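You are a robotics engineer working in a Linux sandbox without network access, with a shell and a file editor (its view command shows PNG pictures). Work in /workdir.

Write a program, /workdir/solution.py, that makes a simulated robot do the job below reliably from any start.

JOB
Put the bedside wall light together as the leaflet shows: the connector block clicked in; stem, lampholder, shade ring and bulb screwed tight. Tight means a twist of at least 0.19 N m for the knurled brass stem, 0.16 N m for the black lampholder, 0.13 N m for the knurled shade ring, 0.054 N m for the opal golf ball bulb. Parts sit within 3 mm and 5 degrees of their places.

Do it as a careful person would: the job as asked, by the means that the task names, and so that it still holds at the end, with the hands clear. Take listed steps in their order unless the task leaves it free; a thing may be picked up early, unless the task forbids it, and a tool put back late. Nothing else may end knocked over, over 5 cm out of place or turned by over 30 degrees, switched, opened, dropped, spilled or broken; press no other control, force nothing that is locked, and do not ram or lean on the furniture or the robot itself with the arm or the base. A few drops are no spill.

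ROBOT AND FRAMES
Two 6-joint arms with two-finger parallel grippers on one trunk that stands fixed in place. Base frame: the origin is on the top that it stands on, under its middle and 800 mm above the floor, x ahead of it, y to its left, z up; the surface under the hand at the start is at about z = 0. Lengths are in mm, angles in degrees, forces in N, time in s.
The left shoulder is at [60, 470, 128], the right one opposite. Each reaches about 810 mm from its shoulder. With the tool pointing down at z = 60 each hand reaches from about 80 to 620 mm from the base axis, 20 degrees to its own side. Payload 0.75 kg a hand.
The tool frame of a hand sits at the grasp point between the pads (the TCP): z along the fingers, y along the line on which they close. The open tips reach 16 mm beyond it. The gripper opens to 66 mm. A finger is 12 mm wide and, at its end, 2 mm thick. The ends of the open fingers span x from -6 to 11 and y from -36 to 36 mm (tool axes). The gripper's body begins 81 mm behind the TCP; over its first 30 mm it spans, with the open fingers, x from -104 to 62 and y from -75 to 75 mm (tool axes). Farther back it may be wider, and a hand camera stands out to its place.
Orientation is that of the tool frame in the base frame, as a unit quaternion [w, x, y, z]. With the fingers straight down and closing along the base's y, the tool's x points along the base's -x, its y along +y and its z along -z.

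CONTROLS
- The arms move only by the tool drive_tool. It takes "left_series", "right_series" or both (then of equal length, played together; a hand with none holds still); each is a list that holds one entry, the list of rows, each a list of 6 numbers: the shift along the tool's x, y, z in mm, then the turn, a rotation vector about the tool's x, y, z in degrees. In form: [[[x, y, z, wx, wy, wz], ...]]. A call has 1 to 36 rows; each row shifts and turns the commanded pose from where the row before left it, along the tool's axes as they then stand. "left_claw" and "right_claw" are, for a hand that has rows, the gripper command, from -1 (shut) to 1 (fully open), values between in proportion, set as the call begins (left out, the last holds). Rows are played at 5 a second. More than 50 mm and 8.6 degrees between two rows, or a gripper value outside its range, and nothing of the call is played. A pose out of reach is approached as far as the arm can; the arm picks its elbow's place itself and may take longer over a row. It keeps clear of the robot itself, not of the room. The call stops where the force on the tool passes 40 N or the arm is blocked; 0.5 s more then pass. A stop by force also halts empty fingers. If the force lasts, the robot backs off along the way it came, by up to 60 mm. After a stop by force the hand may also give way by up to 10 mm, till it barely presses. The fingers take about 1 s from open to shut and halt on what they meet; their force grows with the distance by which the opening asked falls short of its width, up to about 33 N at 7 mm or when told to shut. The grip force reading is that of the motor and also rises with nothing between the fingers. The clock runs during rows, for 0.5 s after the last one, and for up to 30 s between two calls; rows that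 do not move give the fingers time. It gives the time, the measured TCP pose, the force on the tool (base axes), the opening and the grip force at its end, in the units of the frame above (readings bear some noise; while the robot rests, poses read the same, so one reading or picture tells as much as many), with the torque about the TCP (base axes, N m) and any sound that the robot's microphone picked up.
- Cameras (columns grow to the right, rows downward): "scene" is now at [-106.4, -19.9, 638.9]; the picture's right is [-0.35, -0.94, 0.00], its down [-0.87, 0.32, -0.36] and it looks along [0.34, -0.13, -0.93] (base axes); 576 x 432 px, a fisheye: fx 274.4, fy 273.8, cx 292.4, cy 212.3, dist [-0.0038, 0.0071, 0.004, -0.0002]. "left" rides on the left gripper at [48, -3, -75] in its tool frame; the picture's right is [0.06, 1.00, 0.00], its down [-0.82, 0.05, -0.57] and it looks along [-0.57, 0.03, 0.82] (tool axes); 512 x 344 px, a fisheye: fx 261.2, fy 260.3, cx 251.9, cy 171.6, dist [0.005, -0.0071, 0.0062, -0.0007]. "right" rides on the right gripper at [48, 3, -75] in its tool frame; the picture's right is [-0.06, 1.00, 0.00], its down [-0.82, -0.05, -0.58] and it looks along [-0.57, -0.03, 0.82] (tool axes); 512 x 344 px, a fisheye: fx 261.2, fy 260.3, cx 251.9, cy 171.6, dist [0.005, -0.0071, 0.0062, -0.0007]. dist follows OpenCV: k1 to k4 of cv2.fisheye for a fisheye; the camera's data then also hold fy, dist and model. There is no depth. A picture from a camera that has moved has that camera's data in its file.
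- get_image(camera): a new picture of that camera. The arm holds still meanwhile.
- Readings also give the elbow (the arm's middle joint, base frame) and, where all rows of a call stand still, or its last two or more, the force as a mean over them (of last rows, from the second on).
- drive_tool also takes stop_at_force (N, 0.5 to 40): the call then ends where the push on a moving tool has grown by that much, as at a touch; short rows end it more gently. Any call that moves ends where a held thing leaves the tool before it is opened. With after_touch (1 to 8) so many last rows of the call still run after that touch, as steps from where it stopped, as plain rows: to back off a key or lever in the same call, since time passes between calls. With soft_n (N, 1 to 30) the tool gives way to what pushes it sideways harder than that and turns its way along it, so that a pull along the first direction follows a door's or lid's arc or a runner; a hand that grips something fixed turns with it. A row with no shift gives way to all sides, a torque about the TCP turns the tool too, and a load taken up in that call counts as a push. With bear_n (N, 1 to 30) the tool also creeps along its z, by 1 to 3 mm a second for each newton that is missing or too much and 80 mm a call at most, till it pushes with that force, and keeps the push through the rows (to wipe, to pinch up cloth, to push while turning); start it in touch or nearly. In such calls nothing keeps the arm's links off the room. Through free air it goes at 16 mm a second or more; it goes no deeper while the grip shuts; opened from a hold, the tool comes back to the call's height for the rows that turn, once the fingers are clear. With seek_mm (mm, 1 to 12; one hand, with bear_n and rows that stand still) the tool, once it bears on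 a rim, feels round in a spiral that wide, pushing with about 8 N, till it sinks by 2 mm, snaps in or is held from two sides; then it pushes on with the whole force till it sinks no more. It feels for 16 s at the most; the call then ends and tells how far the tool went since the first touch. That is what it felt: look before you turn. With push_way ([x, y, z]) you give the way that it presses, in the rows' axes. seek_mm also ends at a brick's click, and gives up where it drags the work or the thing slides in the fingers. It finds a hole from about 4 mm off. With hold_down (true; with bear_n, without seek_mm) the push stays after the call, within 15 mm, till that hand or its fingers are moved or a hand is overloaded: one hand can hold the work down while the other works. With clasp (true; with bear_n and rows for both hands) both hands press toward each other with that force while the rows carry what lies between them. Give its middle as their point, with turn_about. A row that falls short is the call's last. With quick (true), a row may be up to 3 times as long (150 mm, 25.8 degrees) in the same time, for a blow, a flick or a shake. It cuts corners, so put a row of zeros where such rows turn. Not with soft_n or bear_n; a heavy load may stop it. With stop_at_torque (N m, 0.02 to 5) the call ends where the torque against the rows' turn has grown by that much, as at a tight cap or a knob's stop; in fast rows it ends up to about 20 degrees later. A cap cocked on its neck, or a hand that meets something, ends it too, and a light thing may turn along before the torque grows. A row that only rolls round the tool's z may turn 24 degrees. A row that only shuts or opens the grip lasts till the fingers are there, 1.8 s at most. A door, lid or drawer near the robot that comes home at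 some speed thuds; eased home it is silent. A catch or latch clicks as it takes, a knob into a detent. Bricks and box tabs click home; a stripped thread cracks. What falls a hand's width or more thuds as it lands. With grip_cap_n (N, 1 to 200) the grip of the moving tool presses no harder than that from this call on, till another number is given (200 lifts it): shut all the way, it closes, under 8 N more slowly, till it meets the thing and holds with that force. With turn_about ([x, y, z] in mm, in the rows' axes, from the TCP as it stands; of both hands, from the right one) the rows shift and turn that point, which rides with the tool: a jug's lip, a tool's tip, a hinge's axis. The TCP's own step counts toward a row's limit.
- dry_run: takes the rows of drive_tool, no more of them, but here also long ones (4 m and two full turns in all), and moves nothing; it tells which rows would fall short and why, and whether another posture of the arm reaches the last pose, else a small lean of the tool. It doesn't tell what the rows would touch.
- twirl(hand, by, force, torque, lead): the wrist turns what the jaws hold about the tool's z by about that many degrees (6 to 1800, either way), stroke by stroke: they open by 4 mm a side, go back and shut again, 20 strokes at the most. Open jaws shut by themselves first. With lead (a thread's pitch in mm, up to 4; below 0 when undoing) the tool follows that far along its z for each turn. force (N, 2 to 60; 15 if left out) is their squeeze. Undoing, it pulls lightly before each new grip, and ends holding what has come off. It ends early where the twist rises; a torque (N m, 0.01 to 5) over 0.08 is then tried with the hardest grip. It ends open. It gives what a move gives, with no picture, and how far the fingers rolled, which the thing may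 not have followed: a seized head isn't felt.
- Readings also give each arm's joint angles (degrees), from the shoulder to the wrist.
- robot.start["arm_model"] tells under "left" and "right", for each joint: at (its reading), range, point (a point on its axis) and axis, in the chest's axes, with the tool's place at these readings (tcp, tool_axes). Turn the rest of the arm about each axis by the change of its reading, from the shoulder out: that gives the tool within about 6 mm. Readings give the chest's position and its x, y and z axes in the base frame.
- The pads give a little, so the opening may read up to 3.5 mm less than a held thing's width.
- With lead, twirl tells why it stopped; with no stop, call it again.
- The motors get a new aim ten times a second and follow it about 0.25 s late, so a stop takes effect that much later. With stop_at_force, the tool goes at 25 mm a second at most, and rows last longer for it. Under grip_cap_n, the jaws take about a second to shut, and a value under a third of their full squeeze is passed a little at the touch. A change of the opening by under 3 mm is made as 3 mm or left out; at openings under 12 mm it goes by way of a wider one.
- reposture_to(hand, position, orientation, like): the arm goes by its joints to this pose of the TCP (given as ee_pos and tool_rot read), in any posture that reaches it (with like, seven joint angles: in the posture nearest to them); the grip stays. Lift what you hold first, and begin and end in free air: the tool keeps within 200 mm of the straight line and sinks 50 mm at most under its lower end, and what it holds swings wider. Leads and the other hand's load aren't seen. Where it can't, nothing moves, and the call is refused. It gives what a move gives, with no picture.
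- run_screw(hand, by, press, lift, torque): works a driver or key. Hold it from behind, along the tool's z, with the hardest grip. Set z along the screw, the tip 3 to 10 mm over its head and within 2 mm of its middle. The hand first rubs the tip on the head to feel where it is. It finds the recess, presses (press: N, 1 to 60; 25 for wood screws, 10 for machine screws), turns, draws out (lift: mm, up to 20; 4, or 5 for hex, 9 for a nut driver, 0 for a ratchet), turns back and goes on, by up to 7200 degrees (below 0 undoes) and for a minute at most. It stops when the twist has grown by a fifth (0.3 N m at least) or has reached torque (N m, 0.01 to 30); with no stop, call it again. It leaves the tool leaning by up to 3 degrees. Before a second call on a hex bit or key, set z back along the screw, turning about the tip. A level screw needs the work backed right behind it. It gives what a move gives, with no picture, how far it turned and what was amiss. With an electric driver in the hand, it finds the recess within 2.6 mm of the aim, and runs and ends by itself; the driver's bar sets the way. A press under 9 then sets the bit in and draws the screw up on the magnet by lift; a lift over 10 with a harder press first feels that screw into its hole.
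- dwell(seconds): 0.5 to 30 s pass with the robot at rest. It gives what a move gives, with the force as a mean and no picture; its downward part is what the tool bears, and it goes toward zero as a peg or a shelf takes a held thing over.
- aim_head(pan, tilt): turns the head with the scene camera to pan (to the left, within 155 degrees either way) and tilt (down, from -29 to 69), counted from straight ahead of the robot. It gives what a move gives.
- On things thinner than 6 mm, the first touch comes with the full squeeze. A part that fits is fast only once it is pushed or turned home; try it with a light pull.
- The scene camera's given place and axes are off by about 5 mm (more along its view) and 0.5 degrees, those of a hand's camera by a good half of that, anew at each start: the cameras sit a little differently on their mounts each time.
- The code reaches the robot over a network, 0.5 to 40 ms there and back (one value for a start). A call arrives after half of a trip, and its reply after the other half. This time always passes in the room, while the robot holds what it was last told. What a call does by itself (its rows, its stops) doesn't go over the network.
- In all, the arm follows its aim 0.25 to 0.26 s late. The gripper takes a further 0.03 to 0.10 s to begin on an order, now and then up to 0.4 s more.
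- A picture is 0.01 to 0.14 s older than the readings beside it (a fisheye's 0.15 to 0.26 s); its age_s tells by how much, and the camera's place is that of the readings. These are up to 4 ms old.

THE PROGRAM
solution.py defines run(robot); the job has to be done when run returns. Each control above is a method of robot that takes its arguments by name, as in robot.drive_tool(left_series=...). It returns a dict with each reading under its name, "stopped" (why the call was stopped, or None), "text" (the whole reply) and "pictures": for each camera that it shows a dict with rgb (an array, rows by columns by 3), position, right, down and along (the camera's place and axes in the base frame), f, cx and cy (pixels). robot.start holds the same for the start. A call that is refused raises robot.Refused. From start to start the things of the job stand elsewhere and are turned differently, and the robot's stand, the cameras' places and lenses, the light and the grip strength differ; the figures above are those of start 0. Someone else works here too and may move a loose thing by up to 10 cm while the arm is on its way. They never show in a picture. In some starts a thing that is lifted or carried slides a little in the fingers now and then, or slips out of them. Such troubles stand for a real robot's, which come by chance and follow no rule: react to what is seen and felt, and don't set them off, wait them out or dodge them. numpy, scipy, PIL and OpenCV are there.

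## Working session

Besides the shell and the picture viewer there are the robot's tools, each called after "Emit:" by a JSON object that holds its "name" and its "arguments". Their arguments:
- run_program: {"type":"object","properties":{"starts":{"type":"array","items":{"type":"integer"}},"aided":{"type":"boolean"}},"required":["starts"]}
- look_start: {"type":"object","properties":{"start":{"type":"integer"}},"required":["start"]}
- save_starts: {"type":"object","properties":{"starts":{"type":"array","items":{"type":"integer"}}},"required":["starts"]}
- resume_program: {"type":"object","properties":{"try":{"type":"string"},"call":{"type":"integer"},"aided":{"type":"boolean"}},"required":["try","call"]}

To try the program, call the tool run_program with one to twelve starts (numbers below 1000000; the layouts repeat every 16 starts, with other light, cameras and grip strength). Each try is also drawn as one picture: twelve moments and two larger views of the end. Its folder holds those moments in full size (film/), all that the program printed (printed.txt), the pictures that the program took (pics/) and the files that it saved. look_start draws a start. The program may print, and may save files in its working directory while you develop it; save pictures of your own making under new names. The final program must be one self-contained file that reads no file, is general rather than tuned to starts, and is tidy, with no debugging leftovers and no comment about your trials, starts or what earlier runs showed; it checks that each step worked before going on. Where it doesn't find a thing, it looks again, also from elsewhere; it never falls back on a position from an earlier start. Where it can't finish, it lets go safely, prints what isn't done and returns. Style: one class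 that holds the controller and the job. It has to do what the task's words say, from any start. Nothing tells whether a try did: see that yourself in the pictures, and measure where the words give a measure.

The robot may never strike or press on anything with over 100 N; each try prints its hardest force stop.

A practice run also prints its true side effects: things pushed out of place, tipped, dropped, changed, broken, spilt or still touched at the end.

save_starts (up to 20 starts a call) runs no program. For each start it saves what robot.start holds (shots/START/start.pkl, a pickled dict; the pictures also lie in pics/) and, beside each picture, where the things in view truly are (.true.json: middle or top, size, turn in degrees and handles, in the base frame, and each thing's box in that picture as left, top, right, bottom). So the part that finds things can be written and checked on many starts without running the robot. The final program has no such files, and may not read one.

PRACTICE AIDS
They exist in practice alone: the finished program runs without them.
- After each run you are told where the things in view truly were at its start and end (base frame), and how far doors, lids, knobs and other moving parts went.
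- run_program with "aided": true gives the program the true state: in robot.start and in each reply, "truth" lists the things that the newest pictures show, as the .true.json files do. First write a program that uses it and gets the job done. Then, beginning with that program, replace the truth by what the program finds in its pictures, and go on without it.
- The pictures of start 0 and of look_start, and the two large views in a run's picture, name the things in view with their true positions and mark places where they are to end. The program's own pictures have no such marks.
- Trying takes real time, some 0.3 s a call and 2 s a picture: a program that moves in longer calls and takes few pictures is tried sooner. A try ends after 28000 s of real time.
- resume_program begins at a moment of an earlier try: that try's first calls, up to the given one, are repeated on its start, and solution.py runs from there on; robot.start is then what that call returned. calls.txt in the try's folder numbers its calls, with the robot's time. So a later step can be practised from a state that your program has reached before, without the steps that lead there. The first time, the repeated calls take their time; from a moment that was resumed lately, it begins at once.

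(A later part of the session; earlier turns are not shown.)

Emit:
{"name": "run_program", "arguments": {"starts": [75,76,77,79,80,84,94], "aided": false}}

```text
start 75: the program ran to its end; ended at 1277 s after 577 calls; force stops 0; side effects: none; picture: runs/046_start75/film.png
truly, at the start (base frame, mm): brass wall light cover middle [307.0, 212.0, 25.0], turned 83.0 degrees; brass lampholder cup middle [428.0, 205.0, 20.0], turned 93.0 degrees; enamel dish shade middle [355.0, -155.0, 25.0], turned -90.0 degrees; lever connector block middle [289.0, 307.0, 19.0], turned -2.0 degrees; knurled brass stem middle [227.0, 140.0, 24.0], turned 46.0 degrees; black lampholder middle [392.0, 289.0, 31.0], turned -126.0 degrees; knurled shade ring middle [243.0, -88.0, 19.0], turned -76.0 degrees; opal golf ball bulb middle [321.0, -312.0, 30.0], turned -91.0 degrees; oak wall light pattress middle [310.0, 40.0, 40.0], turned -90.0 degrees; wall kit board middle [310.0, 40.0, 14.0], turned -90.0 degrees; arbor press ram middle [525.0, -280.0, 190.0], slid to -0.0 (shut 0.0, open 40.0); bedside wall light leaflet middle [581.0, 64.0, 133.0], turned -87.0 degrees; dowel joint block middle [525.0, -280.0, 50.0], turned -90.0 degrees; drill driver chuck middle [387.0, 460.0, 208.0], turned to -0.0 degrees (shut 0.0, open 360.0); arbor press lever middle [575.0, -328.0, 308.0], turned to -0.0 degrees (shut 0.0, open 100.0); drill driver trigger middle [482.0, 460.0, 160.0], slid to -0.0 (shut 0.0, open 8.0)
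truly, at the end (base frame, mm): brass wall light cover middle [308.0, 40.0, 43.0], turned 90.0 degrees; brass lampholder cup middle [309.0, 41.0, 104.0], turned -174.0 degrees; enamel dish shade middle [309.0, 40.0, 132.0], turned -96.0 degrees; knurled brass stem middle [309.0, 40.0, 83.0], turned -21.0 degrees; black lampholder middle [309.0, 40.0, 124.0], turned -23.0 degrees; knurled shade ring middle [309.0, 40.0, 129.0], turned 167.0 degrees; opal golf ball bulb middle [309.0, 40.0, 169.0], turned -173.0 degrees; glue gun switch middle [300.0, -570.0, 149.0], turned to -8.0 degrees (shut -8.0, open 8.0); drill driver chuck middle [387.0, 460.0, 208.0], turned to -0.0 degrees (shut 0.0, open 360.0); glue gun middle [286.0, -546.0, 73.0], turned -150.0 degrees; oak wall light pattress middle [309.0, 40.0, 40.0], turned -90.0 degrees
truly, parts that move: arbor press ram slides from 0 (shut) to 40 (open) mm: -0 at the start, -0 to -0 on the way, -0 at the end; drill driver chuck turns from 0 (shut) to 360 (open) degrees: -0 at the start, -0 to -0 on the way, -0 at the end; arbor press lever turns from 0 (shut) to 100 (open) degrees: -0 at the start, -0 to -0 on the way, -0 at the end; drill driver trigger slides from 0 (shut) to 8 (open) mm: -0 at the start, -0 to -0 on the way, -0 at the end; glue gun switch turns from -8 (shut) to 8 (open) degrees: -8 at the start, -8 to -8 on the way, -8 at the end; glue gun trigger slides from 0 (shut) to 12 (open) mm: -0 at the start, -0 to -0 on the way, -0 at the end; drill driver direction switch slides from 0 (shut) to 8 (open) mm: 0 at the start, 0 to 0 on the way, 0 at the end; laser level switch turns from -8 (shut) to 8 (open) degrees: -8 at the start, -8 to -8 on the way, -8 at the end
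connector block: fitted
brass cover: fitted
stem: fitted
cup: fitted
lampholder: fitted
shade: fitted
shade ring: fitted
bulb: fitted
The wall light is put together.

start 76: the program ran to its end; ended at 1390 s after 677 calls; force stops 0; side effects: none; picture: runs/046_start76/film.png
truly, at the start (base frame, mm): brass wall light cover middle [365.0, 42.0, 25.0], turned -83.0 degrees; brass lampholder cup middle [225.0, 176.0, 20.0], turned 83.0 degrees; enamel dish shade middle [288.0, -191.0, 25.0], turned 86.0 degrees; lever connector block middle [164.0, 19.0, 19.0], turned -169.0 degrees; knurled brass stem middle [171.0, 279.0, 25.0], turned -9.0 degrees; black lampholder middle [366.0, 241.0, 31.0], turned -54.0 degrees; knurled shade ring middle [129.0, -145.0, 19.0], turned 144.0 degrees; opal golf ball bulb middle [391.0, -322.0, 29.0], turned -73.0 degrees; arbor press ram middle [475.0, -330.0, 190.0], slid to -0.0 (shut 0.0, open 40.0); drill driver chuck middle [337.0, 410.0, 208.0], turned to -0.0 degrees (shut 0.0, open 360.0); oak wall light pattress middle [260.0, -10.0, 40.0], turned -90.0 degrees; wall kit board middle [260.0, -10.0, 14.0], turned -90.0 degrees; bedside wall light leaflet middle [535.0, 15.0, 133.0], turned -88.0 degrees; drill driver direction switch middle [462.0, 406.0, 175.0], slid to 0.0 (shut 0.0, open 8.0); laser level switch middle [540.0, 300.0, 88.0], turned to -8.0 degrees (shut -8.0, open 8.0); drill driver middle [445.0, 410.0, 144.0], turned 90.0 degrees
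truly, at the end (base frame, mm): brass wall light cover middle [259.0, -11.0, 43.0], turned -91.0 degrees; brass lampholder cup middle [261.0, -10.0, 104.0], turned 75.0 degrees; enamel dish shade middle [261.0, -10.0, 132.0], turned 76.0 degrees; knurled brass stem middle [260.0, -10.0, 83.0], turned -79.0 degrees; black lampholder middle [260.0, -10.0, 124.0], turned 160.0 degrees; knurled shade ring middle [260.0, -10.0, 129.0], turned -68.0 degrees; opal golf ball bulb middle [260.0, -10.0, 169.0], turned -105.0 degrees; drill driver chuck middle [337.0, 410.0, 208.0], turned to -0.0 degrees (shut 0.0, open 360.0); glue gun switch middle [250.0, -620.0, 149.0], turned to -8.0 degrees (shut -8.0, open 8.0); oak wall light pattress middle [260.0, -10.0, 40.0], turned -91.0 degrees; wall kit board middle [260.0, -10.0, 14.0], turned -90.0 degrees; drill driver trigger middle [432.0, 410.0, 160.0], slid to -0.0 (shut 0.0, open 8.0); glue gun middle [236.0, -596.0, 73.0], turned -150.0 degrees
truly, parts that move: arbor press ram slides from 0 (shut) to 40 (open) mm: -0 at the start, -0 to -0 on the way, -0 at the end; drill driver chuck turns from 0 (shut) to 360 (open) degrees: -0 at the start, -0 to -0 on the way, -0 at the end; drill driver direction switch slides from 0 (shut) to 8 (open) mm: 0 at the start, 0 to 0 on the way, 0 at the end; laser level switch turns from -8 (shut) to 8 (open) degrees: -8 at the start, -8 to -8 on the way, -8 at the end; arbor press lever turns from 0 (shut) to 100 (open) degrees: -0 at the start, -0 to -0 on the way, -0 at the end; drill driver battery release button slides from 0 (shut) to 4 (open) mm: -0 at the start, -0 to -0 on the way, -0 at the end; glue gun switch turns from -8 (shut) to 8 (open) degrees: -8 at the start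, -8 to -8 on the way, -8 at the end; glue gun trigger slides from 0 (shut) to 12 (open) mm: -0 at the start, -0 to -0 on the way, -0 at the end
connector block: fitted
brass cover: fitted
stem: fitted
cup: fitted
lampholder: out of reach
lampholder: fitted
shade: fitted
shade ring: fitted
bulb: fitted
The wall light is put together.

start 77: the program ran to its end; ended at 1346 s after 632 calls; force stops 0; side effects: none; picture: runs/046_start77/film.png
truly, at the start (base frame, mm): brass wall light cover middle [305.0, 283.0, 25.0], turned -114.0 degrees; brass lampholder cup middle [398.0, 99.0, 20.0], turned -119.0 degrees; enamel dish shade middle [355.0, -105.0, 25.0], turned -90.0 degrees; lever connector block middle [213.0, 373.0, 19.0], turned 155.0 degrees; knurled brass stem middle [221.0, 303.0, 25.0], turned 166.0 degrees; black lampholder middle [397.0, 276.0, 31.0], turned 143.0 degrees; knurled shade ring middle [216.0, 1.0, 19.0], turned -179.0 degrees; opal golf ball bulb middle [333.0, -413.0, 18.0], turned 149.0 degrees; oak wall light pattress middle [310.0, 90.0, 40.0], turned -90.0 degrees; drill driver chuck middle [387.0, 510.0, 208.0], turned to -0.0 degrees (shut 0.0, open 360.0); wall kit board middle [310.0, 90.0, 14.0], turned -90.0 degrees; drill driver trigger middle [482.0, 510.0, 160.0], slid to -0.0 (shut 0.0, open 8.0); drill driver middle [495.0, 510.0, 144.0], turned 90.0 degrees; bedside wall light leaflet middle [560.0, 90.0, 133.0], turned -90.0 degrees; laser level switch middle [590.0, 400.0, 88.0], turned to -8.0 degrees (shut -8.0, open 8.0); arbor press ram middle [525.0, -230.0, 190.0], slid to -0.0 (shut 0.0, open 40.0)
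truly, at the end (base frame, mm): brass wall light cover middle [310.0, 92.0, 43.0], turned -90.0 degrees; brass lampholder cup middle [310.0, 91.0, 104.0], turned -172.0 degrees; enamel dish shade middle [310.0, 92.0, 132.0], turned -41.0 degrees; knurled brass stem middle [310.0, 91.0, 83.0], turned -5.0 degrees; black lampholder middle [310.0, 91.0, 124.0], turned -42.0 degrees; knurled shade ring middle [310.0, 91.0, 129.0], turned 78.0 degrees; opal golf ball bulb middle [310.0, 91.0, 169.0], turned 44.0 degrees; glue gun switch middle [300.0, -520.0, 149.0], turned to -8.0 degrees (shut -8.0, open 8.0); glue gun trigger middle [291.0, -504.0, 85.0], slid to -0.0 (shut 0.0, open 12.0); glue gun middle [286.0, -496.0, 73.0], turned -150.0 degrees; oak wall light pattress middle [310.0, 91.0, 40.0], turned -90.0 degrees; wall kit board middle [310.0, 90.0, 14.0], turned -90.0 degrees
truly, parts that move: drill driver chuck turns from 0 (shut) to 360 (open) degrees: -0 at the start, -0 to -0 on the way, -0 at the end; drill driver trigger slides from 0 (shut) to 8 (open) mm: -0 at the start, -0 to -0 on the way, -0 at the end; laser level switch turns from -8 (shut) to 8 (open) degrees: -8 at the start, -8 to -8 on the way, -8 at the end; arbor press ram slides from 0 (shut) to 40 (open) mm: -0 at the start, -0 to -0 on the way, -0 at the end; drill driver battery release button slides from 0 (shut) to 4 (open) mm: -0 at the start, -0 to -0 on the way, -0 at the end; glue gun switch turns from -8 (shut) to 8 (open) degrees: -8 at the start, -8 to -8 on the way, -8 at the end; glue gun trigger slides from 0 (shut) to 12 (open) mm: -0 at the start, -0 to -0 on the way, -0 at the end; fluted dowel slides from 0 (shut) to 25 (open) mm: 0 at the start, 0 to 0 on the way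, 0 at the end
connector block: fitted
brass cover: it has been moved
brass cover: fitted
stem: fitted
cup: fitted
lampholder: fitted
shade: fitted
shade ring: fitted
bulb: fitted
The wall light is put together.

start 79: the simulator could not run this start; take another

start 80: the program ran to its end; ended at 1217 s after 569 calls; force stops 0; side effects: none; picture: runs/046_start80/film.png
truly, at the start (base frame, mm): brass wall light cover middle [245.0, 200.0, 25.0], turned -90.0 degrees; brass lampholder cup middle [325.0, 123.0, 20.0], turned -23.0 degrees; enamel dish shade middle [305.0, -205.0, 25.0], turned -90.0 degrees; lever connector block middle [151.0, 187.0, 19.0], turned -117.0 degrees; knurled brass stem middle [154.0, 0.0, 25.0], turned -1.0 degrees; black lampholder middle [361.0, 205.0, 31.0], turned 139.0 degrees; knurled shade ring middle [261.0, -323.0, 19.0], turned -8.0 degrees; opal golf ball bulb middle [370.0, -323.0, 30.0], turned 170.0 degrees; arbor press ram middle [475.0, -330.0, 190.0], slid to -0.0 (shut 0.0, open 40.0); arbor press lever middle [525.0, -378.0, 308.0], turned to -0.0 degrees (shut 0.0, open 100.0); fluted dowel middle [475.0, -330.0, 82.0], slid to 0.0 (shut 0.0, open 25.0); dowel joint block middle [475.0, -330.0, 50.0], turned -90.0 degrees; oak wall light pattress middle [260.0, -10.0, 40.0], turned -90.0 degrees; wall kit board middle [260.0, -10.0, 14.0], turned -90.0 degrees; bedside wall light leaflet middle [524.0, 12.0, 133.0], turned -90.0 degrees; spare battery release button middle [461.0, -625.0, 65.0], slid to -0.0 (shut 0.0, open 4.0)
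truly, at the end (base frame, mm): brass wall light cover middle [260.0, -9.0, 43.0], turned -90.0 degrees; brass lampholder cup middle [260.0, -9.0, 104.0], turned -47.0 degrees; enamel dish shade middle [260.0, -8.0, 132.0], turned 94.0 degrees; knurled brass stem middle [260.0, -9.0, 83.0], turned -7.0 degrees; black lampholder middle [260.0, -9.0, 124.0], turned -28.0 degrees; knurled shade ring middle [260.0, -9.0, 129.0], turned 176.0 degrees; opal golf ball bulb middle [260.0, -9.0, 169.0], turned -39.0 degrees; drill driver chuck middle [337.0, 410.0, 208.0], turned to -0.0 degrees (shut 0.0, open 360.0); glue gun switch middle [250.0, -620.0, 149.0], turned to -8.0 degrees (shut -8.0, open 8.0); glue gun trigger middle [241.0, -604.0, 85.0], slid to -0.0 (shut 0.0, open 12.0); oak wall light pattress middle [260.0, -9.0, 40.0], turned -90.0 degrees; wall kit board middle [260.0, -10.0, 14.0], turned -90.0 degrees
truly, parts that move: arbor press ram slides from 0 (shut) to 40 (open) mm: -0 at the start, -0 to -0 on the way, -0 at the end; arbor press lever turns from 0 (shut) to 100 (open) degrees: -0 at the start, -0 to -0 on the way, -0 at the end; fluted dowel slides from 0 (shut) to 25 (open) mm: 0 at the start, 0 to 0 on the way, 0 at the end; spare battery release button slides from 0 (shut) to 4 (open) mm: -0 at the start, -0 to -0 on the way, -0 at the end; glue gun switch turns from -8 (shut) to 8 (open) degrees: -8 at the start, -8 to -8 on the way, -8 at the end; glue gun trigger slides from 0 (shut) to 12 (open) mm: -0 at the start, -0 to -0 on the way, -0 at the end; drill driver chuck turns from 0 (shut) to 360 (open) degrees: -0 at the start, -0 to -0 on the way, -0 at the end; laser level switch turns from -8 (shut) to 8 (open) degrees: -8 at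 the start, -8 to -8 on the way, -8 at the end
connector block: fitted
brass cover: fitted
stem: fitted
cup: fitted
lampholder: fitted
shade: fitted
shade ring: fitted
bulb: fitted
The wall light is put together.

start 84: the simulator could not run this start; take another

start 94: the program ran to its end; ended at 1305 s after 589 calls; force stops 0; side effects: none; picture: runs/046_start94/film.png
truly, at the start (base frame, mm): brass wall light cover middle [245.0, 200.0, 25.0], turned -90.0 degrees; brass lampholder cup middle [372.0, 142.0, 20.0], turned -96.0 degrees; enamel dish shade middle [305.0, -205.0, 25.0], turned -90.0 degrees; lever connector block middle [177.0, 239.0, 19.0], turned -23.0 degrees; knurled brass stem middle [168.0, 58.0, 25.0], turned -70.0 degrees; black lampholder middle [335.0, -47.0, 31.0], turned -175.0 degrees; knurled shade ring middle [153.0, -133.0, 19.0], turned 79.0 degrees; opal golf ball bulb middle [357.0, -367.0, 27.0], turned -152.0 degrees; arbor press ram middle [475.0, -330.0, 190.0], slid to -0.0 (shut 0.0, open 40.0); arbor press lever middle [525.0, -378.0, 308.0], turned to -0.0 degrees (shut 0.0, open 100.0); fluted dowel middle [475.0, -330.0, 82.0], slid to 0.0 (shut 0.0, open 25.0); glue gun switch middle [250.0, -620.0, 149.0], turned to -8.0 degrees (shut -8.0, open 8.0); spare battery release button middle [461.0, -625.0, 65.0], slid to -0.0 (shut 0.0, open 4.0); dowel joint block middle [475.0, -330.0, 50.0], turned -90.0 degrees; oak wall light pattress middle [260.0, -10.0, 40.0], turned -90.0 degrees; spare battery middle [520.0, -625.0, 77.0], turned -90.0 degrees
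truly, at the end (base frame, mm): brass wall light cover middle [261.0, -11.0, 43.0], turned -90.0 degrees; enamel dish shade middle [261.0, -12.0, 132.0], turned 97.0 degrees; black lampholder middle [260.0, -11.0, 124.0], turned 131.0 degrees; knurled shade ring middle [260.0, -11.0, 129.0], turned -163.0 degrees; opal golf ball bulb middle [260.0, -11.0, 169.0], turned 29.0 degrees; drill driver chuck middle [337.0, 410.0, 208.0], turned to -0.0 degrees (shut 0.0, open 360.0); glue gun switch middle [250.0, -620.0, 149.0], turned to -8.0 degrees (shut -8.0, open 8.0); oak wall light pattress middle [260.0, -11.0, 40.0], turned -90.0 degrees; wall kit board middle [260.0, -10.0, 14.0], turned -90.0 degrees; glue gun middle [236.0, -596.0, 73.0], turned -150.0 degrees
truly, parts that move: arbor press ram slides from 0 (shut) to 40 (open) mm: -0 at the start, -0 to -0 on the way, -0 at the end; arbor press lever turns from 0 (shut) to 100 (open) degrees: -0 at the start, -0 to -0 on the way, -0 at the end; fluted dowel slides from 0 (shut) to 25 (open) mm: 0 at the start, 0 to 0 on the way, 0 at the end; glue gun switch turns from -8 (shut) to 8 (open) degrees: -8 at the start, -8 to -8 on the way, -8 at the end; spare battery release button slides from 0 (shut) to 4 (open) mm: -0 at the start, -0 to -0 on the way, -0 at the end; drill driver chuck turns from 0 (shut) to 360 (open) degrees: -0 at the start, -0 to -0 on the way, -0 at the end; glue gun trigger slides from 0 (shut) to 12 (open) mm: -0 at the start, -0 to -0 on the way, -0 at the end; drill driver trigger slides from 0 (shut) to 8 (open) mm: -0 at the start, -0 to -0 on the way, -0 at the end
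connector block: fitted
brass cover: fitted
stem: fitted
cup: fitted
lampholder: fitted
shade: fitted
shade ring: fitted
bulb: fitted
The wall light is put together.
```

```bash
cd /workdir && cat > /tmp/fin.py <<'E'
import glob, cv2, numpy as np
ims=[]
for d in sorted(glob.glob('runs/04[56]_*')):
    fs=sorted(glob.glob(f'{d}/pics/*.png')); num=lambda f:int(f.split('/')[-1].split('_')[0])
    idx=[i for i,f in enumerate(fs) if 'scene' in f and num(f)>60][0]
    for f in (fs[idx-1],[f for f in fs if 'scene' not in f][-2]):
        im=cv2.resize(cv2.imread(f)[:230,90:420],(264,184)); cv2.putText(im,d.split('_')[1]+' '+str(num(f)),(5,16),0,.5,(0,255,255),1); ims.append(im)
cv2.imwrite('/tmp/fin.png',np.vstack([np.hstack(ims[i:i+6]) for i in range(0,len(ims),6)]))
E
python3 /tmp/fin.py; for r in 045_start70 045_start74 046_start76; do echo $r; ls runs/$r/pics | grep scene.png | tr '\n' ' '; echo; done; cmp solution.py dev/final_v2.py && cmp solution.py runs/046_start94/solution.py && echo "solution.py is the tested file"
```

```text
045_start70
000_scene.png 009_scene.png 010_scene.png 045_scene.png 088_scene.png 126_scene.png 270_scene.png 304_scene.png 431_scene.png 479_scene.png 555_scene.png 
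045_start74
000_scene.png 009_scene.png 010_scene.png 045_scene.png 083_scene.png 121_scene.png 243_scene.png 280_scene.png 426_scene.png 540_scene.png 582_scene.png 678_scene.png 
046_start76
000_scene.png 009_scene.png 010_scene.png 045_scene.png 088_scene.png 125_scene.png 246_scene.png 285_scene.png 453_scene.png 524_scene.png 620_scene.png 
solution.py is the tested file
```

View /tmp/fin.png

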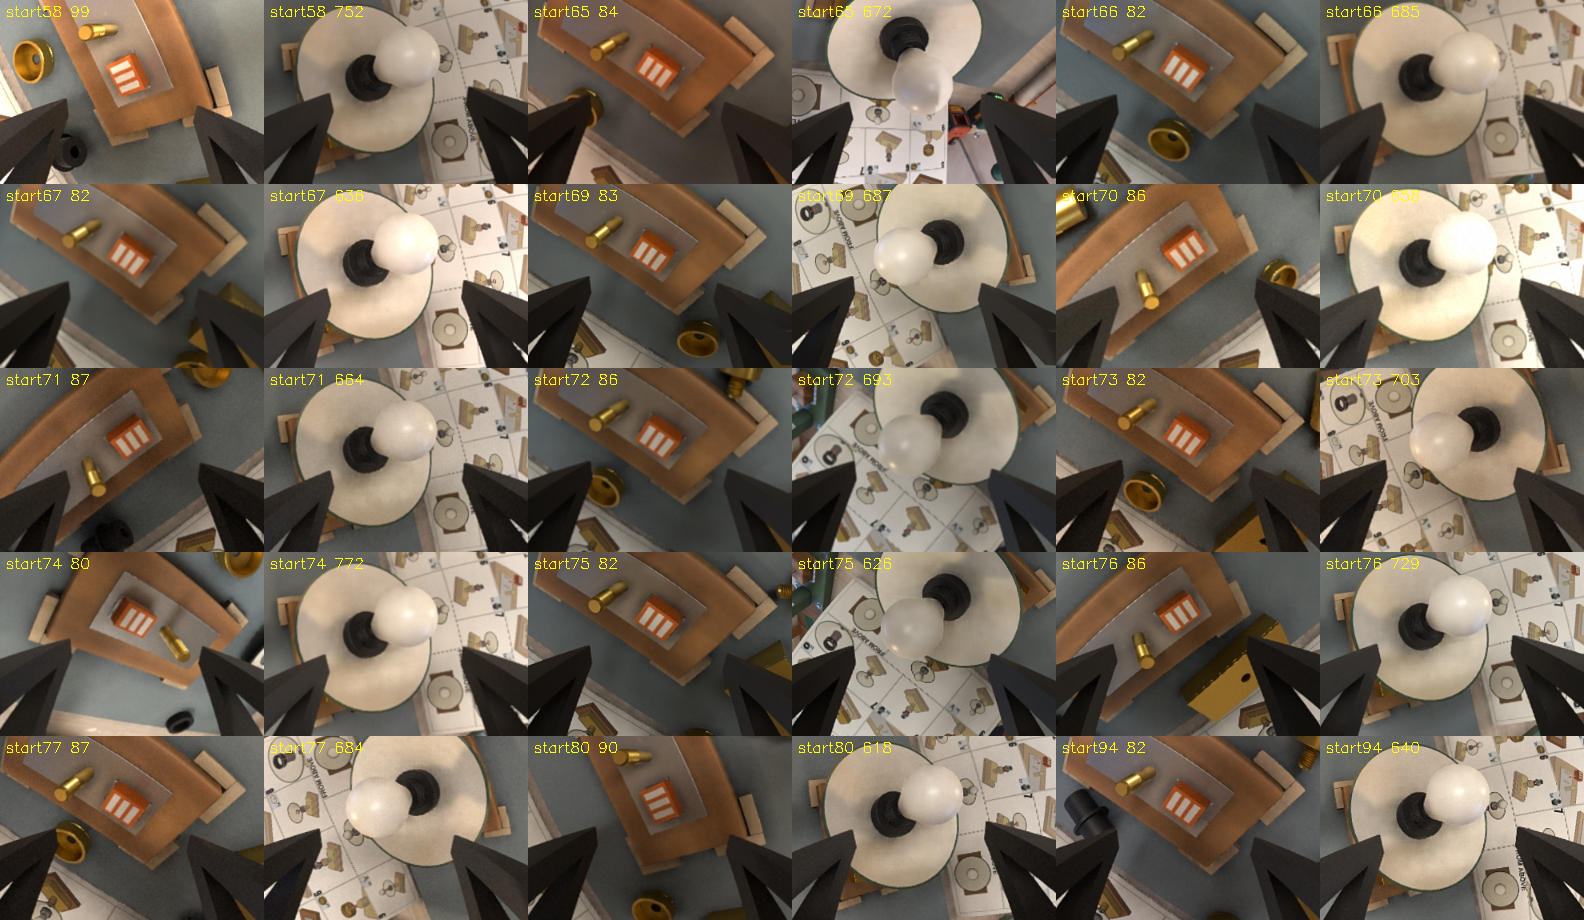

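```bash
cd /workdir && cmp solution.py dev/final_v2.py && echo identical && python -m py_compile solution.py && echo compiles && wc -l solution.py && grep -n "^class \|^def \|open(" solution.py | head -30
```

```text
identical
compiles
2002 solution.py
14:def altered(record, **changes):
18:def rot(vector):
23:def rot_vector(matrix):
27:def unit(v):
32:def pose(p=(0, 0, 0), R=np.eye(3)):
38:def shift(x=0., y=0., z=0.):
42:def turn(x=0., y=0., z=0.):
46:def twist(v):
51:def untwist(T):
55:def inv(T):
59:def apply(T, points):
63:def nearest_rotation(M):
68:def wrap(angle, period=360.):
72:def heading(v):
76:def angle_between(a, b):
80:def swing(a, b):
108:def edge_rows(points, tangents, outward, look):
115:def move_edges(T, edges):
120:def box(low, high, look=NONE, crease=NONE, step=4., fillet=0.):
153:def lathed(outline, look=NONE, crease=NONE, step=3., rims=None):
212:def in_sight(points, bodies):
232:def develop(data):
243:def stretch(picture, angle):
248:def project(picture, points):
256:def rays_of(picture, pixels):
264:def sample(image, pixels):
270:def shown(picture, pixels):
278:def marks(picture, edges):
286:def profiles(image, at, normal, steps):
292:def response(fall, look):
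```

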